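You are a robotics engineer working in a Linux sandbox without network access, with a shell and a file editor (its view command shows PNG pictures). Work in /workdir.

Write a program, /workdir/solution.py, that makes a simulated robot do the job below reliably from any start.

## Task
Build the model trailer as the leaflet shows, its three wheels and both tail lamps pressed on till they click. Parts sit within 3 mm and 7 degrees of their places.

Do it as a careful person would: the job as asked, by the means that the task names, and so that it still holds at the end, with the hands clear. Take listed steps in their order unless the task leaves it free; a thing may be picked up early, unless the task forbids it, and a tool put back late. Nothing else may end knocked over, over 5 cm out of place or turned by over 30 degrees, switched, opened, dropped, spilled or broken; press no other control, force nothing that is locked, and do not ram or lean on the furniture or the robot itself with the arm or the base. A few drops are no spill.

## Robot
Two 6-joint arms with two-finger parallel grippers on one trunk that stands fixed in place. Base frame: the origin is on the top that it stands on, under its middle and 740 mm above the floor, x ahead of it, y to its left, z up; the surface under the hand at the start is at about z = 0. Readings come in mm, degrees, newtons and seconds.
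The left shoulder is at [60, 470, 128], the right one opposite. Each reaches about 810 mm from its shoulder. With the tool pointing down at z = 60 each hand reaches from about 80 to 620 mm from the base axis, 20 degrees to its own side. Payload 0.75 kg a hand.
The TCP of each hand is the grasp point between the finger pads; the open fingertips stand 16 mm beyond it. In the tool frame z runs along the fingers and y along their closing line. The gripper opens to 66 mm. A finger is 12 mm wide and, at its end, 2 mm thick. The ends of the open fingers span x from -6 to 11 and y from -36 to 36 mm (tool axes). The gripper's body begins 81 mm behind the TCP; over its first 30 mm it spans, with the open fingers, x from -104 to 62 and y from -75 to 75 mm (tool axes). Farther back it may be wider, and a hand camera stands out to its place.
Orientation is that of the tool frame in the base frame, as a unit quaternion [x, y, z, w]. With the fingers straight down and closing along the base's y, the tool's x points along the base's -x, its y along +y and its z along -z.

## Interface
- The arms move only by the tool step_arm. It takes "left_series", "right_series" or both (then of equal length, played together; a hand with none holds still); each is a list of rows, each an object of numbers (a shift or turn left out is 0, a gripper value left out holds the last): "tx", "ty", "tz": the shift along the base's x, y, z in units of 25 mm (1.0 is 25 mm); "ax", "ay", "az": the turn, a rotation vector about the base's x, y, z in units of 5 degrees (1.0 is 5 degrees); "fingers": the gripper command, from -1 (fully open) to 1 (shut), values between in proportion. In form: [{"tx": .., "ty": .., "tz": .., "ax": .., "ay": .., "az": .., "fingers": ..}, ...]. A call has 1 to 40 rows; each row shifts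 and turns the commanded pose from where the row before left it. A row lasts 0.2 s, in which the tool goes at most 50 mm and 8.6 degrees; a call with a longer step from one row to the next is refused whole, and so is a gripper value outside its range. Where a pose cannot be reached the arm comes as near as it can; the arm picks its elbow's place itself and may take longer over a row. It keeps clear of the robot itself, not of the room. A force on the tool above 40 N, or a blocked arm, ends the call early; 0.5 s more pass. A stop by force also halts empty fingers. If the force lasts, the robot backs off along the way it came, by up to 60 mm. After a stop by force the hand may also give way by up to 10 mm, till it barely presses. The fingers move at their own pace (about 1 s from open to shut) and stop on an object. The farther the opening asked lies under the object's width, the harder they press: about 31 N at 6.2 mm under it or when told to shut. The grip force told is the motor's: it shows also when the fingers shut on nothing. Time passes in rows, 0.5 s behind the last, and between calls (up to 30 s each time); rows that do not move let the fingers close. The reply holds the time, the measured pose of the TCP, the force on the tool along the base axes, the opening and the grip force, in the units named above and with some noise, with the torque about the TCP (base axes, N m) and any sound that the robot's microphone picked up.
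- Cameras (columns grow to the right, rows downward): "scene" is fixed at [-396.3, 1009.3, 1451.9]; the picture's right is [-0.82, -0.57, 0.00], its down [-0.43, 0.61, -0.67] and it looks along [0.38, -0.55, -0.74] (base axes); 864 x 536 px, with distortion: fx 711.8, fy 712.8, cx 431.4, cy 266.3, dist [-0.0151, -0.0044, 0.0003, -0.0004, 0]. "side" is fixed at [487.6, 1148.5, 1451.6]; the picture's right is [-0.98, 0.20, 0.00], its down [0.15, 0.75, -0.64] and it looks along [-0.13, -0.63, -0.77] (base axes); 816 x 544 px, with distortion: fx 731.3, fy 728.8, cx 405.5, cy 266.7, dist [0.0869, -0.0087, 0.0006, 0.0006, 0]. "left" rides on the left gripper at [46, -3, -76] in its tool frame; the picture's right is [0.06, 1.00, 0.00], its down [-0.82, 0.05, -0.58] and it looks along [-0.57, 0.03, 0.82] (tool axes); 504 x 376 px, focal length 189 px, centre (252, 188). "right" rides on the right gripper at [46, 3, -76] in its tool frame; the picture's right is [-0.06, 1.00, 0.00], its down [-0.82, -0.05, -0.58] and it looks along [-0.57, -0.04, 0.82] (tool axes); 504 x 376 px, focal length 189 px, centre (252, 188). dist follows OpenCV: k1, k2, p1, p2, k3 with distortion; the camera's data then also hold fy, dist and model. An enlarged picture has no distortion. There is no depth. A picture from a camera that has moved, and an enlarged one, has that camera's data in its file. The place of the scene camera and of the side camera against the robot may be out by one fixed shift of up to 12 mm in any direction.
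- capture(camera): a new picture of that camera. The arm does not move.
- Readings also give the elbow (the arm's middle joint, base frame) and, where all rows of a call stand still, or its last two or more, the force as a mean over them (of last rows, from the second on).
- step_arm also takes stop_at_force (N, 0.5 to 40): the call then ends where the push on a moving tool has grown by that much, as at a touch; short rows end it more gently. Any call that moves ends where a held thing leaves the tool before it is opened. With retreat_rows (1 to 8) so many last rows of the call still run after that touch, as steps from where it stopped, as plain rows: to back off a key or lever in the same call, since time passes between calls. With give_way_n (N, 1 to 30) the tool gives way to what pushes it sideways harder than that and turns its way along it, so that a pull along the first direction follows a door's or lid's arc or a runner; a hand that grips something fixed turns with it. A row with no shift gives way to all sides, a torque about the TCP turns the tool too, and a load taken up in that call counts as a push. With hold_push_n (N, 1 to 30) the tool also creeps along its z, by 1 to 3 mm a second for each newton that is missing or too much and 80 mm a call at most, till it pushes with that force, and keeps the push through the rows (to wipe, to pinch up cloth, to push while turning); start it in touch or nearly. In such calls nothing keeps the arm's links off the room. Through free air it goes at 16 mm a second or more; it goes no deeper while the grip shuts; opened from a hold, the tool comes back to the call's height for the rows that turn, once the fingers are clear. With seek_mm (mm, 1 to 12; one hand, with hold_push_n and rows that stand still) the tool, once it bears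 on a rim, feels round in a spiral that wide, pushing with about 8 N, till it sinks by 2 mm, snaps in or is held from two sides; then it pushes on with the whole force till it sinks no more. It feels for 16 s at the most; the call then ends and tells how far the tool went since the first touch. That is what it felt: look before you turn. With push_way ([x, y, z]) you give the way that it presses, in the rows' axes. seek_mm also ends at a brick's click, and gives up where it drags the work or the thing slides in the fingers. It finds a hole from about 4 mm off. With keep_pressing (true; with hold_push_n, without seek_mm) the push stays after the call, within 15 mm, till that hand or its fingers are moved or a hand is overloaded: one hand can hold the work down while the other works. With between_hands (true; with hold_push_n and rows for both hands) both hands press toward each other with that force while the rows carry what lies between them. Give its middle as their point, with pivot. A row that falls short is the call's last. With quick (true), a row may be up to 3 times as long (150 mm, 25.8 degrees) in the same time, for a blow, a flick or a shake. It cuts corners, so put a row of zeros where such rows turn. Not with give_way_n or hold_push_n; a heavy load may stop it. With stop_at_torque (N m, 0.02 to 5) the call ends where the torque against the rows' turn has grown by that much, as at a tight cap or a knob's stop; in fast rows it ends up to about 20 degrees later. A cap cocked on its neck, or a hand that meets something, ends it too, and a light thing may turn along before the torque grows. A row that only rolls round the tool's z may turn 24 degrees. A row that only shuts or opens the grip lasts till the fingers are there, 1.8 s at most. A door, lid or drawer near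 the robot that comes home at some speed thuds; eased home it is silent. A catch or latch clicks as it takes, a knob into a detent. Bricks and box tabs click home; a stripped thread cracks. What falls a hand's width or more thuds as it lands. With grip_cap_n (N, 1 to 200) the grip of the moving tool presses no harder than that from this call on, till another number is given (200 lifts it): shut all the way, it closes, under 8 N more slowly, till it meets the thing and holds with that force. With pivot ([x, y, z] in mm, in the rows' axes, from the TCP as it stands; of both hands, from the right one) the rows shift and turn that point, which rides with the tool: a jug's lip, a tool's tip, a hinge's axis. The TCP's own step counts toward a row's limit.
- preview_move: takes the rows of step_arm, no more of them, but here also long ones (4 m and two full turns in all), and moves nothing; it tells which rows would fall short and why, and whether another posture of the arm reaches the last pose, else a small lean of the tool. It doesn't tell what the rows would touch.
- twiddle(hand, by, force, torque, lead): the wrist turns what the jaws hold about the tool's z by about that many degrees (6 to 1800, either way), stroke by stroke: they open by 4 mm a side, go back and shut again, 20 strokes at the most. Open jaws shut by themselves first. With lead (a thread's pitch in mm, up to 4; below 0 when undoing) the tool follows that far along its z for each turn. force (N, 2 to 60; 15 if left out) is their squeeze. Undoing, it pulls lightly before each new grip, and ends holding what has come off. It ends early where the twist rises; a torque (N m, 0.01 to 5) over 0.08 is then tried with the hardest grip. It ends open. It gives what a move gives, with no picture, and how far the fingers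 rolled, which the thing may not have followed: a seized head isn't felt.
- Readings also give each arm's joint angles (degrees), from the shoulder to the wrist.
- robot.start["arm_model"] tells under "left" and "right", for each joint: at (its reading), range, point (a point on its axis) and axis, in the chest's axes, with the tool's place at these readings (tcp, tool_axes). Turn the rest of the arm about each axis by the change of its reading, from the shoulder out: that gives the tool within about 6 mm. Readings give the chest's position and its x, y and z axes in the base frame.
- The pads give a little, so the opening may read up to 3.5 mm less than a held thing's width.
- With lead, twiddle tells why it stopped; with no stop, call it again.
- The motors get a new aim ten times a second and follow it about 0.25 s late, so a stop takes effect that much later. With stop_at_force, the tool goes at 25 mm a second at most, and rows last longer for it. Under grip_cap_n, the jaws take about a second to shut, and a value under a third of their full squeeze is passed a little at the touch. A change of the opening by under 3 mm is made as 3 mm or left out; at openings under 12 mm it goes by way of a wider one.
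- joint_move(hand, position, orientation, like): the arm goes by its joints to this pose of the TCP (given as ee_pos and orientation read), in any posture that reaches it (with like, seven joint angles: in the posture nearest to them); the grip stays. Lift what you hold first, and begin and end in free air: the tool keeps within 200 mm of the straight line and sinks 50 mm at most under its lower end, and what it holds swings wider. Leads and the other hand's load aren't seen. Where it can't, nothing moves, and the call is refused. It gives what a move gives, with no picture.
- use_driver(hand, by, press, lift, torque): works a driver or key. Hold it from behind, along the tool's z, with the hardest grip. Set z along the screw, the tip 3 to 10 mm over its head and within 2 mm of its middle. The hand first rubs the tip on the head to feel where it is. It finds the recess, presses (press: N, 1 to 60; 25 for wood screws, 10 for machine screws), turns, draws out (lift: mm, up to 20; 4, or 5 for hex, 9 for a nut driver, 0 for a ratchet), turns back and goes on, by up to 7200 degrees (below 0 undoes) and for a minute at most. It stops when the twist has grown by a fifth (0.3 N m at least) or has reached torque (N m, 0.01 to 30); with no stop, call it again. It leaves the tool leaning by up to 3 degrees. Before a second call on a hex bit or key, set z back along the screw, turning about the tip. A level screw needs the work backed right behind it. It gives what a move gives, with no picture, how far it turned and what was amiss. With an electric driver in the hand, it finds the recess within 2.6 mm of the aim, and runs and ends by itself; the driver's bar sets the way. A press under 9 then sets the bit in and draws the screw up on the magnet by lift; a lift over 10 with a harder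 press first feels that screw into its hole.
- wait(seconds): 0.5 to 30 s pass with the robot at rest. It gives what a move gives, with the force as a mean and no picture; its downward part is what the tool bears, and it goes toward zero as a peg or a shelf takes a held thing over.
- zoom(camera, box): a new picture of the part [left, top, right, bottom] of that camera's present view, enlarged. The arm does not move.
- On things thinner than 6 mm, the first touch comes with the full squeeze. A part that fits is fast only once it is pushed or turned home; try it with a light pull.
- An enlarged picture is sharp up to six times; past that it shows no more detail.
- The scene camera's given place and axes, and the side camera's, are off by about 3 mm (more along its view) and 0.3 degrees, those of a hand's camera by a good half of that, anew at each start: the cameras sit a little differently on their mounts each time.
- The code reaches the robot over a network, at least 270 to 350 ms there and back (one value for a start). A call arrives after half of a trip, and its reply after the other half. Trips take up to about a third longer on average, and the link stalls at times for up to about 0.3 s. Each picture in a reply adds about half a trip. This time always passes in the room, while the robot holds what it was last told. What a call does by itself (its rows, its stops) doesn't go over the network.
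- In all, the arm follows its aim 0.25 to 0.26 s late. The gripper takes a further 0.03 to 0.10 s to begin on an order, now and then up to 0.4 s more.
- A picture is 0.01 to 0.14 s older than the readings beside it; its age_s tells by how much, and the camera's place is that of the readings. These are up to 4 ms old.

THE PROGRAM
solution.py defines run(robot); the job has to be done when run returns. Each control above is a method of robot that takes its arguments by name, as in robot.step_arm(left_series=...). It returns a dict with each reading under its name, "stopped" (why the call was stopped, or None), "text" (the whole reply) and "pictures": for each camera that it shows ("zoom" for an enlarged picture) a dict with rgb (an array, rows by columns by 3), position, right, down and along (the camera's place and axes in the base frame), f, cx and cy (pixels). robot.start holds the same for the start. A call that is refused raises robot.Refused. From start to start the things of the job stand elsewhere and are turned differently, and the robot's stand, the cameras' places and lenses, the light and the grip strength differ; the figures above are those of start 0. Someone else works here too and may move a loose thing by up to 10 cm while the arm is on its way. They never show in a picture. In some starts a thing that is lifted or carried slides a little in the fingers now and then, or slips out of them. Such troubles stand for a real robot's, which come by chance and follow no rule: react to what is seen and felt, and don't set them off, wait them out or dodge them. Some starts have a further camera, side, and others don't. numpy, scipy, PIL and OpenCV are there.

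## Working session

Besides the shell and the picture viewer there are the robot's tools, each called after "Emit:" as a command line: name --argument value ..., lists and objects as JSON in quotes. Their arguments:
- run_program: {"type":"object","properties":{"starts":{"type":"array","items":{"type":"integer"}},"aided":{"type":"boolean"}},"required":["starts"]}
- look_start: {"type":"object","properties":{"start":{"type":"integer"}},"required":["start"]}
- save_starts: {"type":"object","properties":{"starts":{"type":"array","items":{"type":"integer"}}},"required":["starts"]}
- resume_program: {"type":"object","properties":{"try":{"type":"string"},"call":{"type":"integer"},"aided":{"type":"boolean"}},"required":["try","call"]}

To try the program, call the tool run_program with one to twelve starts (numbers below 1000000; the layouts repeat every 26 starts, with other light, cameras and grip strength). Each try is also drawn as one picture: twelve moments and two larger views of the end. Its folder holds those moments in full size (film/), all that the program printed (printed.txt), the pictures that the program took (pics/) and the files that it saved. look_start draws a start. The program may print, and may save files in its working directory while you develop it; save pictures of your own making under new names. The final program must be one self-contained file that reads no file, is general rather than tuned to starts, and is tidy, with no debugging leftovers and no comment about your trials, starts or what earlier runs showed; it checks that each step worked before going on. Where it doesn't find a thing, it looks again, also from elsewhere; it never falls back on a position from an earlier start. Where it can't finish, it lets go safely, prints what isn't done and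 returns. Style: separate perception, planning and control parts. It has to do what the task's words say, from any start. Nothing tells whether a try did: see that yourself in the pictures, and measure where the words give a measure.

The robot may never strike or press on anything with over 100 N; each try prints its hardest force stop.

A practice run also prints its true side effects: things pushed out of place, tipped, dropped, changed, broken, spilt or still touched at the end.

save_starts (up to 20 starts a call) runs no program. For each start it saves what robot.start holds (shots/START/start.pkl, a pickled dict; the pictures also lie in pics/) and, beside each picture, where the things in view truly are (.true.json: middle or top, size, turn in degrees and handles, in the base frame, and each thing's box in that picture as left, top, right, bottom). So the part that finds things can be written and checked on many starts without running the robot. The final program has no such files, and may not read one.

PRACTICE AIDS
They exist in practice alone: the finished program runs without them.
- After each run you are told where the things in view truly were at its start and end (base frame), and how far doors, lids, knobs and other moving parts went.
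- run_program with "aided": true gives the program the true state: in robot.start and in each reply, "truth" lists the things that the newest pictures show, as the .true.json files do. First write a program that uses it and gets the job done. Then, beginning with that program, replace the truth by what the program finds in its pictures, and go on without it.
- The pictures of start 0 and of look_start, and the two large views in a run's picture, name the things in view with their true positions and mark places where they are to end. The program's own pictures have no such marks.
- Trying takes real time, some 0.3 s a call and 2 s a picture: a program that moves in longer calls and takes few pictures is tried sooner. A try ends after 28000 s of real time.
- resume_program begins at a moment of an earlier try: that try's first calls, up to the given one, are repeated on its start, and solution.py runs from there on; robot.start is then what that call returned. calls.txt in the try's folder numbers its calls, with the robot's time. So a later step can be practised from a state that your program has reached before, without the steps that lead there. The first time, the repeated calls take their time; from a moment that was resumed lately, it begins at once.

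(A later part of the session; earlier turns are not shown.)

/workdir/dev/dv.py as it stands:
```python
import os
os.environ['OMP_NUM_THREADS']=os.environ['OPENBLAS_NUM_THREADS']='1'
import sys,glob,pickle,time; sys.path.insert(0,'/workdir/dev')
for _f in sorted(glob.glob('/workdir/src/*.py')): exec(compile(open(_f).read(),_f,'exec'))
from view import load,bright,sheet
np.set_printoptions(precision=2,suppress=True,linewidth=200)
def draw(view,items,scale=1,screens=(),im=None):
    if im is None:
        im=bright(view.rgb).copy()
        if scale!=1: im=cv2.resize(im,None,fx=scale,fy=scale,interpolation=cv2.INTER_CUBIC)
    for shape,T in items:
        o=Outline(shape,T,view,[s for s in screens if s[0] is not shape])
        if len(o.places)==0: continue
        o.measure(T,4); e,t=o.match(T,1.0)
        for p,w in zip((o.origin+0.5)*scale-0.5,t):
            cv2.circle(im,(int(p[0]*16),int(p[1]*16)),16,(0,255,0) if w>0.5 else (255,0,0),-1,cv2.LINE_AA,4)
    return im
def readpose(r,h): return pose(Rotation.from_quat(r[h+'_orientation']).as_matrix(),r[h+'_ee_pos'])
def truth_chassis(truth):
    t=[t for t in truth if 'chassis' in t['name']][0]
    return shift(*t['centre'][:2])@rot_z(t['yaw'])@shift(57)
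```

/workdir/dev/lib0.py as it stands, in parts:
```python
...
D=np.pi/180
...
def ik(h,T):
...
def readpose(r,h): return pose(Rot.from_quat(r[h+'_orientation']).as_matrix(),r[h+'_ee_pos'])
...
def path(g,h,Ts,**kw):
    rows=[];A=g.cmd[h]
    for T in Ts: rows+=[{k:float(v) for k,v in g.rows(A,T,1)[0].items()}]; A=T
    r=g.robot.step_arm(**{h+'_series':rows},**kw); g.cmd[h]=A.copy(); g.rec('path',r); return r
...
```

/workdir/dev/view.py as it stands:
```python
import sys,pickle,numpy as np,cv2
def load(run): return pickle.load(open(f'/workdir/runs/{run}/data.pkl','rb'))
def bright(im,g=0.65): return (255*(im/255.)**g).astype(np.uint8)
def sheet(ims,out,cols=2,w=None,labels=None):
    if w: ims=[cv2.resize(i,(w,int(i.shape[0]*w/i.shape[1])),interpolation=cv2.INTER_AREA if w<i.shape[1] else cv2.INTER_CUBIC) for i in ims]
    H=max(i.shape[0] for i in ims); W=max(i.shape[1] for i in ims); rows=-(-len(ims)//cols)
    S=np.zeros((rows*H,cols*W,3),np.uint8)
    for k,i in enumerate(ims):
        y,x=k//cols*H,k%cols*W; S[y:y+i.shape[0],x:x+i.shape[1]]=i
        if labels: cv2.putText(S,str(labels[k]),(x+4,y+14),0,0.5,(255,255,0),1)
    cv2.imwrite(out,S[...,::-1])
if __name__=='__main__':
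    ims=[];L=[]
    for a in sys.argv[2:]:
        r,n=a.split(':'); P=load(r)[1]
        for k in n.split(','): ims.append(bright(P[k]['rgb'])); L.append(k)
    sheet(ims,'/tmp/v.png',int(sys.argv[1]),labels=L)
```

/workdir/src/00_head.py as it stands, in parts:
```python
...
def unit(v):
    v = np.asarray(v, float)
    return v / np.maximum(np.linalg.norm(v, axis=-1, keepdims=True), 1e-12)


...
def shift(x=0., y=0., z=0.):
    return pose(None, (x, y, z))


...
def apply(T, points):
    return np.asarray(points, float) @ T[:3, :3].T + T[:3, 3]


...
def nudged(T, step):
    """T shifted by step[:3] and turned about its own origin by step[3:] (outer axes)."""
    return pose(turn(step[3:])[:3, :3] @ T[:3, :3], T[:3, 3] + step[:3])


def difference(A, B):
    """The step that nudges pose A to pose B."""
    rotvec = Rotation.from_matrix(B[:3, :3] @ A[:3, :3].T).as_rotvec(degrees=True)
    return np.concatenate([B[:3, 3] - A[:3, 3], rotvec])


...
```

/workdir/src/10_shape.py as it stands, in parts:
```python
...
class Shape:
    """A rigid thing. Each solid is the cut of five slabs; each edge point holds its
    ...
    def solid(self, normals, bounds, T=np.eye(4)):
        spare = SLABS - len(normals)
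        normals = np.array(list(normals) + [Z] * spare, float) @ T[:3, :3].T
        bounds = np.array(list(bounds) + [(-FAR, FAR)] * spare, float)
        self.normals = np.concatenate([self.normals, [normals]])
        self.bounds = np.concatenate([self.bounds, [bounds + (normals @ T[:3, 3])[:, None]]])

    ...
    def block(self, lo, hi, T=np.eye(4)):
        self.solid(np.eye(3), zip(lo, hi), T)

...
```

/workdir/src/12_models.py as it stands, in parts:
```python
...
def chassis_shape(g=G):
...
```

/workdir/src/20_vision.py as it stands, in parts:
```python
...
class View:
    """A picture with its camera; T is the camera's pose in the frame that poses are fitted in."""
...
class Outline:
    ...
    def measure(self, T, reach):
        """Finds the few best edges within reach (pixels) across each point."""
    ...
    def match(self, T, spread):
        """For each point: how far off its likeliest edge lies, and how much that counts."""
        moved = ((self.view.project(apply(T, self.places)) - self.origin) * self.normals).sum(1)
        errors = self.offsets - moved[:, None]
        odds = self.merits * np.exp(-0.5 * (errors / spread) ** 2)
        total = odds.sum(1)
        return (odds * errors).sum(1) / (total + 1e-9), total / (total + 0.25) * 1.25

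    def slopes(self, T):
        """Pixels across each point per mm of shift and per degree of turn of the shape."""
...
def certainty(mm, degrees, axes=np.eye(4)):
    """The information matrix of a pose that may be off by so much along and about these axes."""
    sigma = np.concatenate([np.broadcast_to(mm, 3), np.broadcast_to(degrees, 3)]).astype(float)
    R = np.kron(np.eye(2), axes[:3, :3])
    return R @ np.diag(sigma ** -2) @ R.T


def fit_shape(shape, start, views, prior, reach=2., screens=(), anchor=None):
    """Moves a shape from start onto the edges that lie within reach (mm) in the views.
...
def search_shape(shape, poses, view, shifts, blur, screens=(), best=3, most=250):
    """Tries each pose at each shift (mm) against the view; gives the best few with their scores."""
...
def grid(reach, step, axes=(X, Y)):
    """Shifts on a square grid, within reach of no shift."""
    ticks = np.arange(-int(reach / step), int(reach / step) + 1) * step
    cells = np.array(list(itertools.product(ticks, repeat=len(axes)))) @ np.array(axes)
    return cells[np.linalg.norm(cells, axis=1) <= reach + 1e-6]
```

```bash
cd /workdir && cat runs/008*/out.txt | cut -c1-250; cat >> src/12_models.py <<'E'
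def finger_shape(side):
    """One finger in the tool frame, with its tip on the middle plane."""
    s = Shape(1.5)
    M = np.diag([1., side, 1., 1.])
    faces = [((1, 0, 0.245), (7.5, 0, 16)), ((-1, 0, 0.39), (-2.5, 0, 16)),
             ((0, -1, -0.09), (0, 0, 16)), ((0, 1, 0.47), (0, 1.5, 16))]
    s.solid([unit(n) for n, _ in faces] + [Z], [(-FAR, unit(n) @ p) for n, p in faces] + [(-60, 16)], M)
    s.block((-20, 6, -56), (28, 26, -42), M)
    return s


FINGERS = {side: finger_shape(side) for side in (1, -1)}


E
cat > /tmp/t.py <<'E'
import sys; sys.path.insert(0,'/workdir/dev')
from dv import *
import lib0
S=chassis_shape()
ims=[];fits={}
for run in ['008_start4','008_start7','008_start15']:
    L,P=load(run)
    for n,p in P.items():
        h=p['cam']
        if not n.startswith(h+'C') and not n.startswith(h+'S'): continue
        v=View(p); R=readpose(p['read'],h); T0=truth_chassis(p['truth'])
        scr=[(FINGERS[s],R@shift(0,s*33),1.5) for s in(1,-1)]
        c=search_shape(S,[nudged(T0,[0,0,dz,0,0,a]) for a in(-4,-2,0,2,4) for dz in(-10,0,10,20)],v,grid(30,2),2*v.f/200,scr)
        fs=[fit_shape(S,k[1],[v],certainty(20,5),4,scr) for k in c]
        f=max(fs,key=lambda f:f.support); f=fit_shape(S,f.T,[v],certainty(20,5),2,scr)
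        true=T0@inv(f.T)@R
        fits[run,n]=(f.T,f.support,true,R)
        if 'C' in n and run!='008_start15': print(run[4:],n,round(f.support,2),f.count,difference(R,true),lib0.ik(h,R).round())
        if 'C' in n and run=='008_start4': ims.append(draw(v,[(S,f.T)],screens=scr))
pickle.dump(fits,open('/tmp/fits8.pkl','wb'))
sheet(ims[:12],'/tmp/v.png',4)
E
python3 /tmp/t.py
```

```text
refused left [177.18721437 377.94064043  99.15180123] it found no way there; nothing moved
refused left [192.81278563 408.05935957  99.15180123] it found no way there; nothing moved
refused right [ 188.83815701 -396.49817575   80.15180123] it found no way there; nothing moved
refused right [ 166.81664391 -370.68444529   80.15180123] it found no way there; nothing moved
start4 leftC0 0.86 716 [ 1.86 -0.42 -3.01  1.35 -2.1  -2.4 ] [62. 39. 45. -0. 87. -0.]
start4 leftC1 0.85 737 [ 0.48 -1.46 -4.    1.48 -2.34 -2.05] [65. 50. 26. -0. 90. 90.]
start4 leftC2 0.78 700 [ 3.83  1.19 -3.74  0.57 -1.67 -2.92] [ 57.  23.  74.   0.  75. -91.]
start4 leftC3 0.87 728 [ 2.64 -3.32 -2.53  2.17 -1.68 -2.79] [ 62.  28.  66.   0.  67. 169.]
start4 leftC4 0.7 708 [ 4.7  -4.41 -4.02  1.27 -2.83 -2.52] [ 73.   2. 113. -38.  51.  46.]
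start4 leftC5 0.77 694 [-0.76 -2.18 -3.55  1.18 -2.92 -3.1 ] [ 65.  17. 100.  -0.  20.   0.]
start4 leftC6 0.8 659 [-2.81 -0.63 -6.49  1.   -2.53 -2.84] [ 42.  24.  88.  48.  58. -12.]
start4 leftC7 0.73 642 [ 0.25 -2.75 -2.41  1.63 -2.43 -2.95] [ 55.  -5. 129.   3.  13. -43.]
start4 rightC0 0.83 699 [-1.43  1.56  0.84  0.12 -0.35 -1.66] [56. 16. 83. -0. 72.  0.]
start4 rightC1 0.82 695 [ 0.22  1.12  1.44  0.26  0.04 -1.61] [ 52.   6.  99.   0.  62. -91.]
start4 rightC2 0.73 733 [-0.01  3.72  1.62 -0.12  0.2  -1.72] [62. 36. 51.  0. 85. 90.]
start4 rightC3 0.81 702 [ 1.01  1.15  1.83  1.25  0.57 -1.54] [  56.   10.   94.   -0.   58. -170.]
start4 rightC4 0.72 610 [-0.57  0.56  0.78  0.72  0.49 -1.53] [ 50.  26.  78.  32.  57. -32.]
start4 rightC5 0.7 625 [-2.24  2.42  1.27  0.7   0.17 -1.32] [ 52. -17. 141.   0.  12.  -0.]
start4 rightC6 0.78 690 [-1.63  2.09  1.09  1.55  0.05 -0.76] [ 81.   9. 111. -52.  57.  23.]
start4 rightC7 0.66 653 [-1.9   1.28  2.62  1.42  0.92 -0.63] [ 62.   8. 113.  -2.  15.  41.]
start7 leftC0 0.8 728 [-0.91 -1.43  0.46  1.48 -2.85 -6.38] [68. 15. 85. -0. 72. -0.]
start7 leftC1 0.83 737 [ 0.29 -2.3   0.2   0.71 -2.96 -6.54] [75. 12. 90. -0. 64. 91.]
start7 leftC2 0.75 722 [ 2.09 -0.44 -0.31  1.6  -1.93 -6.32] [ 57.  18.  79.   0.  74. -91.]
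start7 leftC3 0.82 718 [ 0.7  -2.46  0.6   1.66 -3.61 -6.38] [ 68.   9.  96.  -0.  57. 170.]
start7 leftC4 0.42 691 [ 1.7   5.42  6.77 -1.89  0.44 -6.75] [ 69.   8. 105. -36.  51.  43.]
start7 leftC5 0.43 718 [-2.94  6.68  5.51  1.09 -2.05 -6.16] [ 75.  -8. 133.  -1.  12.   1.]
start7 leftC6 0.82 701 [-4.68  0.21 -3.02 -0.07 -4.41 -5.81] [ 43.   8. 112.  52.  57. -24.]
start7 leftC7 0.44 680 [-2.6   2.43 -2.38 -0.59 -3.28 -5.83] [ 55.  -6. 130.   5.  13. -45.]
start7 rightC0 0.82 723 [-0.47 -3.64  5.2   0.06  0.21 -0.07] [69. 20. 78.  0. 74. -0.]
start7 rightC1 0.86 731 [ 2.23 -3.86  4.44  0.06  0.29  0.02] [ 72.  11.  92.   0.  64. -91.]
start7 rightC2 0.79 680 [ 0.44 -1.82  5.63  0.04  0.16 -0.1 ] [64. 37. 50. -0. 85. 90.]
start7 rightC3 0.85 755 [ 1.76 -1.75  5.25 -0.21 -0.29  0.06] [  69.   13.   90.    0.   59. -170.]
start7 rightC4 0.65 752 [-1.76 -2.24  1.61 -0.3   0.69  0.45] [ 46.  26.  79.  32.  56. -33.]
start7 rightC5 0.73 645 [-1.58 -1.32  2.01  0.    0.48  0.27] [ 74. -11. 135.   0.  13.  -0.]
start7 rightC6 0.78 639 [ 0.97 -1.89  5.43  0.31  0.03 -0.51] [ 93.  12. 107. -51.  57.  21.]
start7 rightC7 0.73 658 [-3.56 -1.26  3.41 -0.39 -0.31 -0.27] [ 63.   8. 113.  -1.  16.  41.]
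```

View /tmp/v.png

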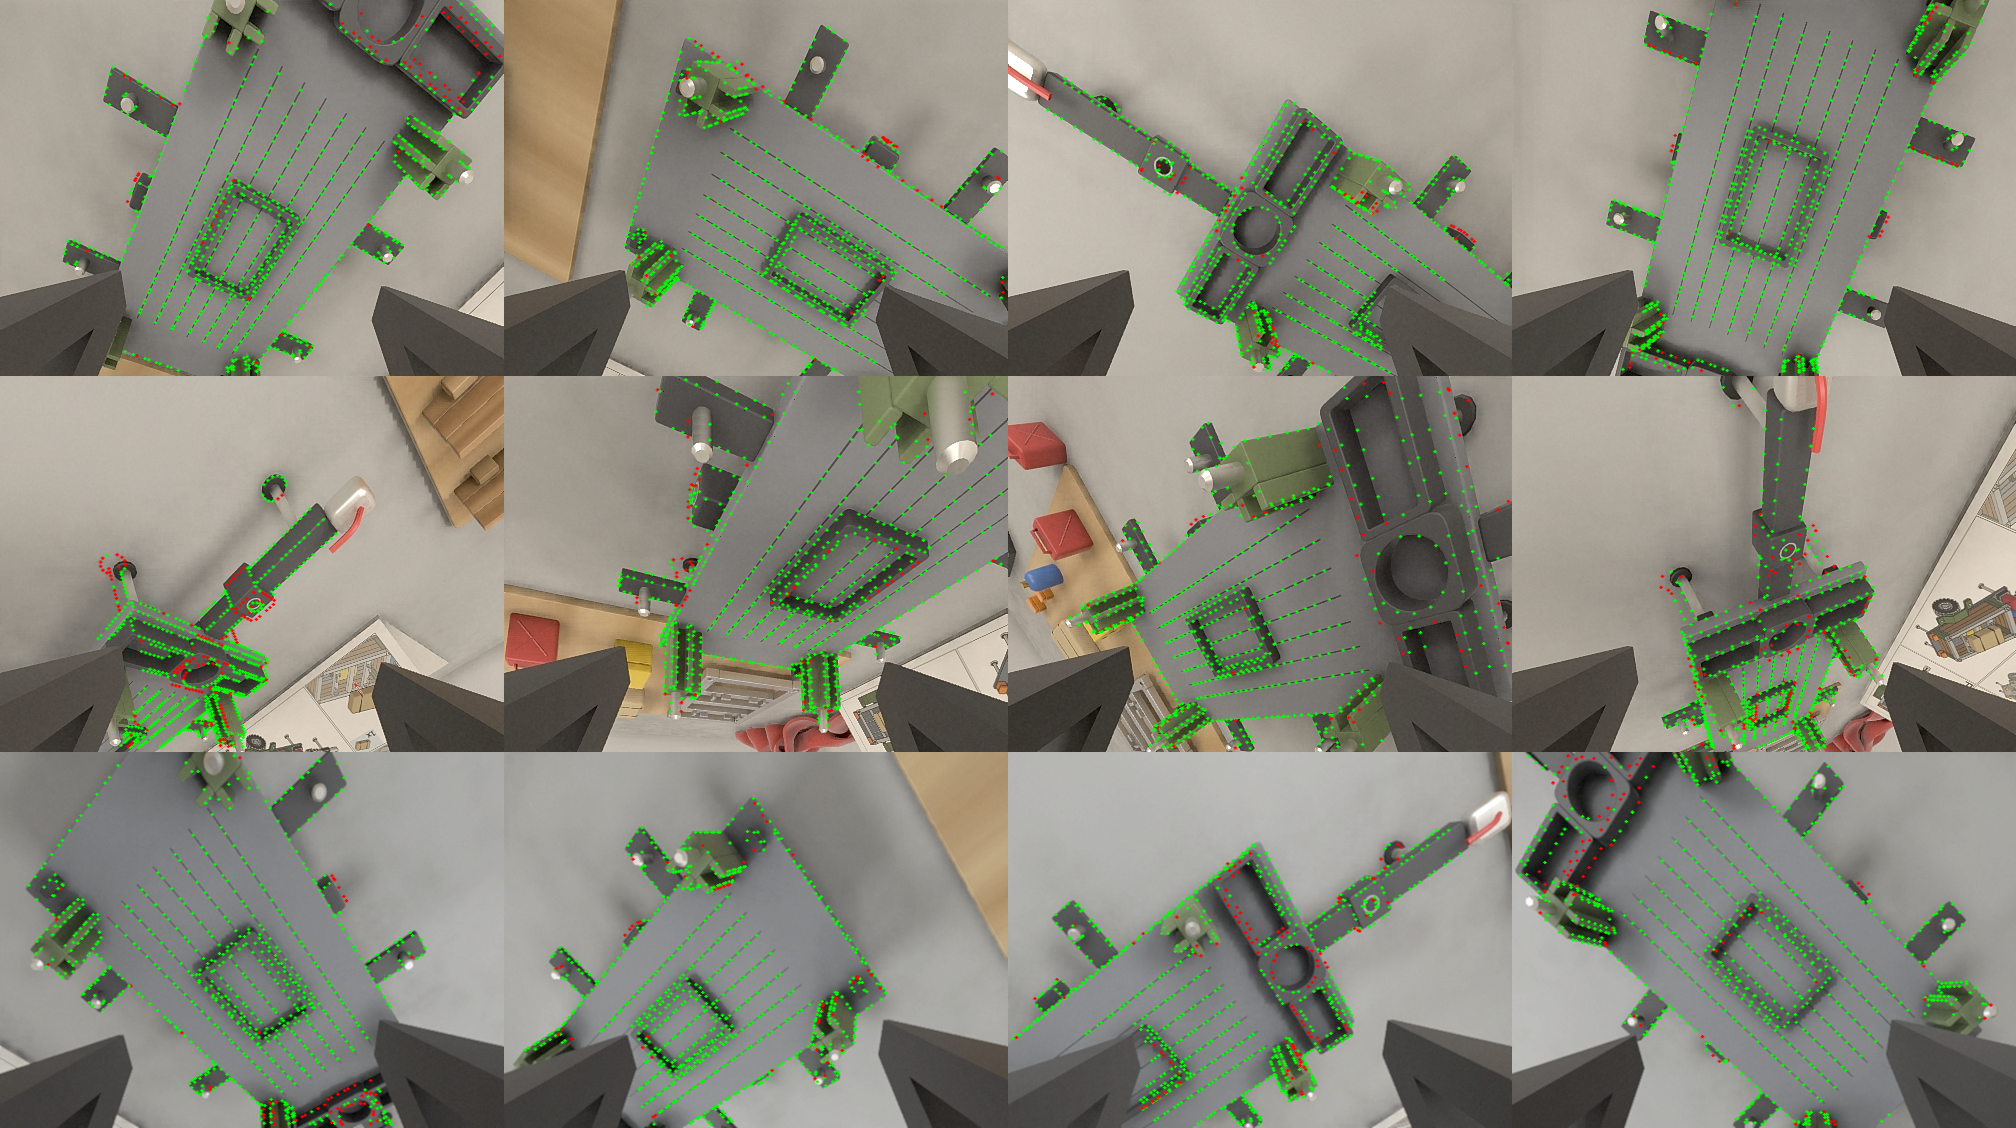

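```bash
cd /workdir && cat >> dev/dv.py <<'E'
def bundle(build,g,free,obs,rounds=(2.,1.2,0.8,0.5,0.35,0.3,0.3),prior=certainty(20,5),psig=1.):
    """obs: list of [T,views,screens]; refines parameters g[free] and the poses"""
    g=dict(g)
    for mm in rounds:
        S=build(g); D=[]
        for k in free:
            for e in(1e-3,-1e-3):
                S2=build({**g,k:g[k]+e})
                if S2.edges.shape==S.edges.shape: break
            D.append(((S2.edges[:,:3]-S.edges[:,:3])/e,(S2.edges[:,12]-S.edges[:,12])/e))
        DP=np.array([d[0] for d in D]); DR=np.array([d[1] for d in D])
        H=np.eye(len(free))/psig**2; b=np.zeros(len(free))
        for ob in obs:
            pr=ob[3] if len(ob)>3 else prior
            f=fit_shape(S,ob[0],ob[1],pr,0.6,ob[2],anchor=ob[4] if len(ob)>4 else None); T=ob[0]=f.T
            A=np.zeros((6+len(free),)*2); a=np.zeros(6+len(free)); A[:6,:6]=pr
            if len(ob)>4: a[:6]=pr@difference(T,ob[4])
            for o in f.outlines:
                sc=o.view.f/np.median((apply(T,o.places)-o.view.T[:3,3])@o.view.T[:3,2]); sp=max(0.7,mm*0.6*sc)
                o.measure(T,2.2*sp+1); e,t=o.match(T,sp); J=o.slopes(T); pl=J[:,:3]@T[:3,:3]
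                Jp=((DP[:,o.rows]+DR[:,o.rows,None]*o.out)*pl).sum(2).T
                J=np.hstack([J,Jp]); W=J.T*(t*o.weights/(2*sp)**2); A+=W@J; a+=W@e
            K=np.linalg.solve(A[:6,:6],np.c_[A[:6,6:],a[:6]])
            H+=A[6:,6:]-A[6:,:6]@K[:,:-1]; b+=a[6:]-A[6:,:6]@K[:,-1]
        d=np.linalg.solve(H,b)
        for k,x in zip(free,d): g[k]+=x
    sd=np.sqrt(np.diag(np.linalg.inv(H)))
    print(', '.join(f'{k}={g[k]:.2f}'+('?' if s>0.15 else '') for k,s in zip(free,sd)))
    return g
E
cat > /tmp/t.py <<'E'
import sys; sys.path.insert(0,'/workdir/dev')
from dv import *
import lib0
fits=pickle.load(open('/tmp/fits8.pkl','rb'))
obs=[]; S=chassis_shape()
for run in ['004_start3','004_start4','004_start19','004_start8']:
    L,P=load(run)
    for cam in('scene','side'):
        vs=[View(P[cam+k]) for k in('chB','chA')]
        T0=truth_chassis(L[0][2]['truth'])
        c=search_shape(S,[T0],vs[0],grid(30,2),2*vs[0].f/1300)
        obs.append([fit_shape(S,c[0][1],vs,certainty(10,1),3).T,vs,(),certainty(5,0.4),T0])
PP={}
for run in ['008_start4','008_start7','008_start15']:
    L,P=load(run); PP[run]=P
    for n,p in P.items():
        if (run,n) in fits and 'C' in n and fits[run,n][1]>0.6:
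            R=fits[run,n][3]
            obs.append([fits[run,n][0],[View(p)],[(FINGERS[s],R@shift(0,s*33),1.5) for s in(1,-1)]])
g=dict(G); g.update(legy=36,legx=82,legf=-98,dz0=34,dz1=44,sz0=34,sz1=47,ay=54,jx=-176)
free=[k for k in G if k not in('deck','gx','px')]
g=bundle(chassis_shape,g,free,obs,rounds=(3,3,2,2,1.2,1.2,0.8,0.5,0.5,0.35,0.3,0.3))
pickle.dump(g,open('/tmp/g.pkl','wb'))
S=chassis_shape(g)
sheet([draw(obs[k][1][j],[(S,obs[k][0])],screens=obs[k][2]) for k,j in((4,1),(3,0),(7,1),(12,0))],'/tmp/v.png',2)
for run in PP:
  for h in('left','right'):
    E=[];Q=[]
    for k in range(16):
        n=f'{h}S{k}'; p=PP[run][n]; v=View(p); R=fits[run,n][3]
        f=fit_shape(S,fits[run,n][0],[v],certainty(20,5),1,[(FINGERS[s],R@shift(0,s*33),1.5) for s in(1,-1)])
        if k==0: M=inv(R)@v.given; T0=f.T
        R=v.given@inv(M)
        true=truth_chassis(p['truth'])@inv(f.T)@R
        E.append(difference(R,true)); Q.append(np.r_[lib0.ik(h,true)-lib0.ik(h,R),lib0.ik(h,R)])
    E=np.array(E);Q=np.array(Q)
    print(run,h,round(f.support,2),E.std(0),'joint sd',Q[:,:6].std(0),'backlash',[round(float(np.polyfit(np.sign(np.diff(Q[:,6+j])),Q[1:,j],1)[0]),3) for j in range(6)])
E
python3 /tmp/t.py
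```

```text
deck0=41.02, xf=-113.99, xr=96.07, w=47.99, post=78.93, pin=91.00?, cheek=64.06, cheeky=32.07, slot=2.36, fo_x=25.53, fo_y=17.55, fi_x=22.52, fi_y=14.49, fz=52.90, hx=-98.99, hy=30.50, ho_x=10.53, ho_y=17.52, hi_x=7.47, hi_y=14.94, hz=56.90, bo=13.06, bi=10.30, bz=56.87, ax=7.99, az=28.10, ay=53.79, ah=7.03, bx=38.99, bw=6.06, by=74.03, bz0=41.25, bz1=44.85, py=64.09, pz=54.00?, pr=2.37, lx=89.01, ly=35.99, lw=1.93, ll=3.91, lz=54.93, dw=6.07, dz0=35.10, dz1=44.79, dx=-191.00?, sx=-144.00, sw=7.96, sz0=30.79, sz1=46.65, ring=3.09, ringi=3.15, pyy=42.98, pw=4.98, legx=82.02, legf=-99.97, legy=34.03, jx=-178.03, foot=6.09, legr=2.47, footz=2.00
008_start4 left 0.94 [0.1  0.08 0.17 0.03 0.05 0.02] joint sd [0.02 0.04 0.06 0.05 0.05 0.03] backlash [0.003, 0.003, 0.0, -0.013, 0.018, 0.006]
008_start4 right 0.93 [0.14 0.15 0.09 0.03 0.04 0.01] joint sd [0.02 0.03 0.05 0.04 0.03 0.04] backlash [-0.004, 0.006, -0.029, 0.004, 0.007, -0.002]
008_start7 left 0.91 [0.14 0.15 0.14 0.07 0.08 0.03] joint sd [0.02 0.03 0.06 0.03 0.07 0.04] backlash [0.001, -0.013, -0.005, -0.002, 0.025, -0.012]
008_start7 right 0.91 [0.28 0.23 0.35 0.1  0.06 0.02] joint sd [0.03 0.05 0.05 0.04 0.1  0.05] backlash [-0.009, -0.003, -0.009, 0.006, -0.011, 0.004]
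008_start15 left 0.93 [0.14 0.1  0.13 0.03 0.06 0.03] joint sd [0.02 0.05 0.1  0.03 0.09 0.03] backlash [-0.01, -0.008, -0.039, -0.0, -0.074, -0.002]
008_start15 right 0.89 [0.19 0.21 0.23 0.05 0.05 0.02] joint sd [0.03 0.04 0.07 0.05 0.07 0.06] backlash [0.005, 0.002, -0.017, -0.001, -0.01, 0.007]
```

View /tmp/v.png

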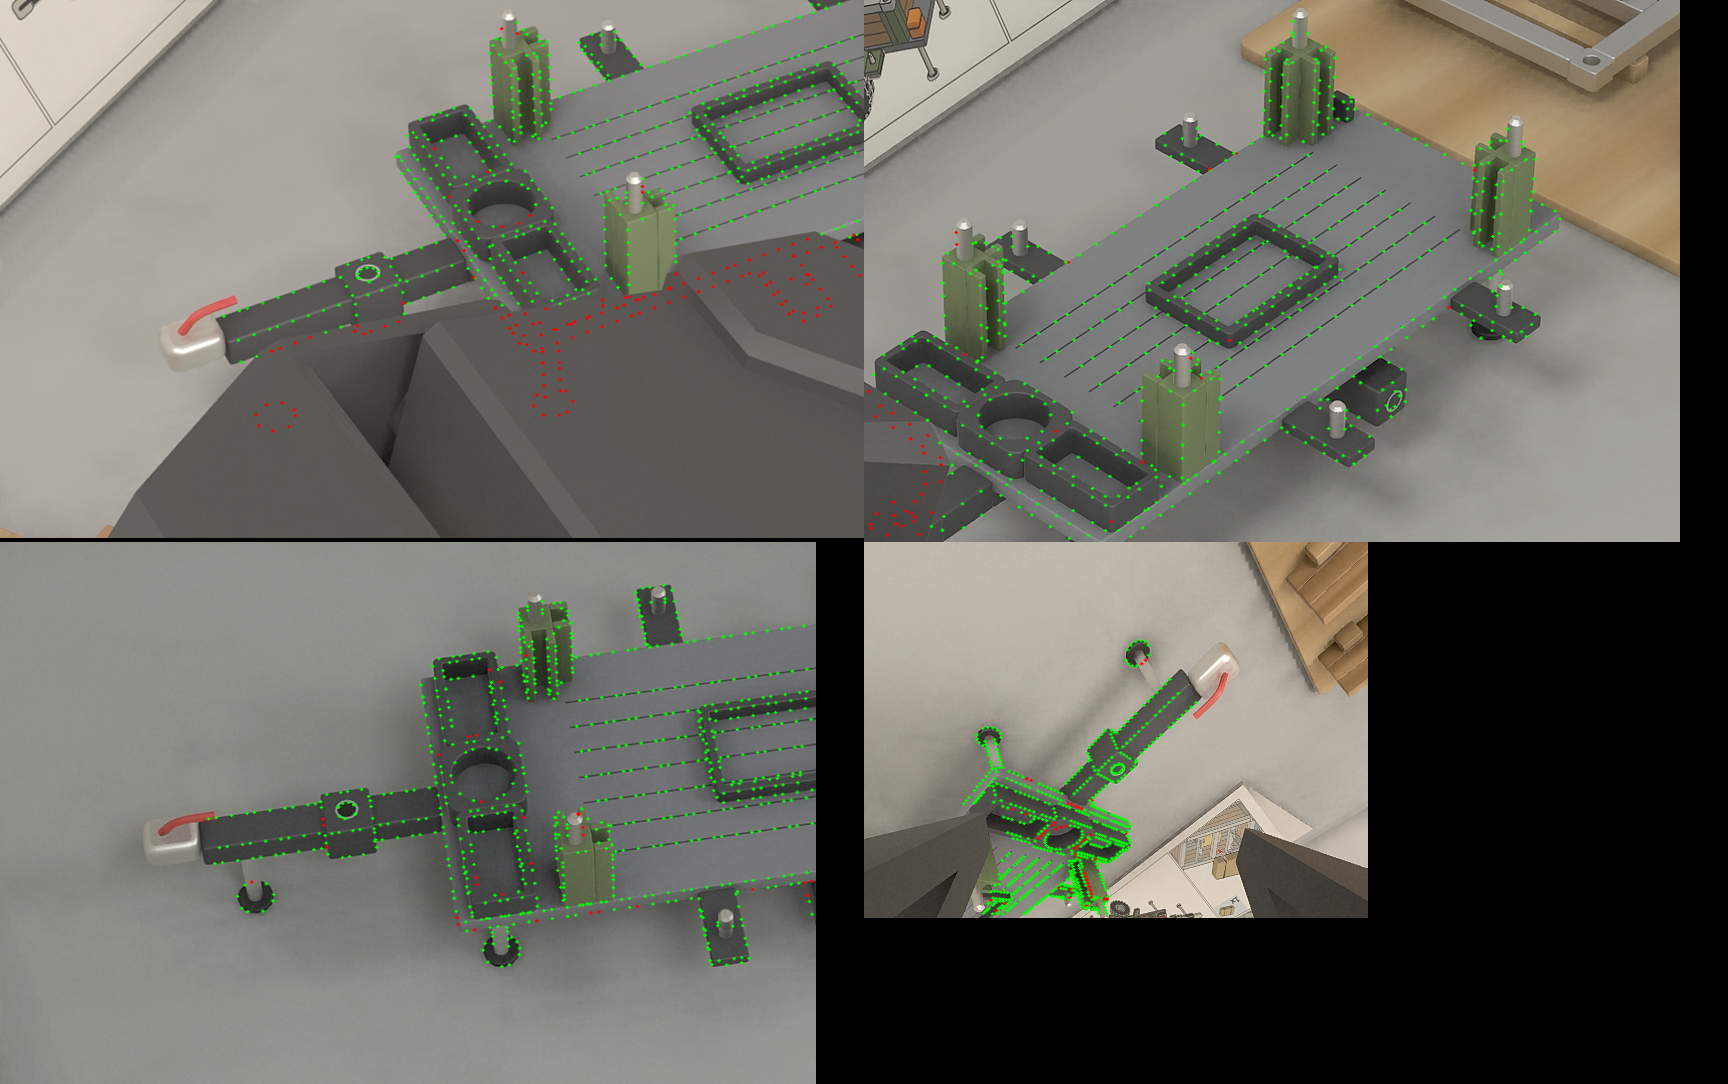

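```bash
cd /workdir && python3 - <<'E'
import sys; sys.path.insert(0,'/workdir/dev')
from dv import *
P=load('008_start4')[1]
N=['trailerwheel0','trailerwheel2','trailermudguard1','sideboard0','sideboard1','endboard2','jerrycan0','jerrycan1','gasbottle1','toolchest1','tentcase1','lamp0']
sheet([bright(P[n]['rgb']) for n in N],'/tmp/v.png',4,labels=N)
for p in P.values():
    t=[t for t in p['truth'] if 'lamp' in t['name']]
    if t: print(t); break
E
```

```text
(no output)
```

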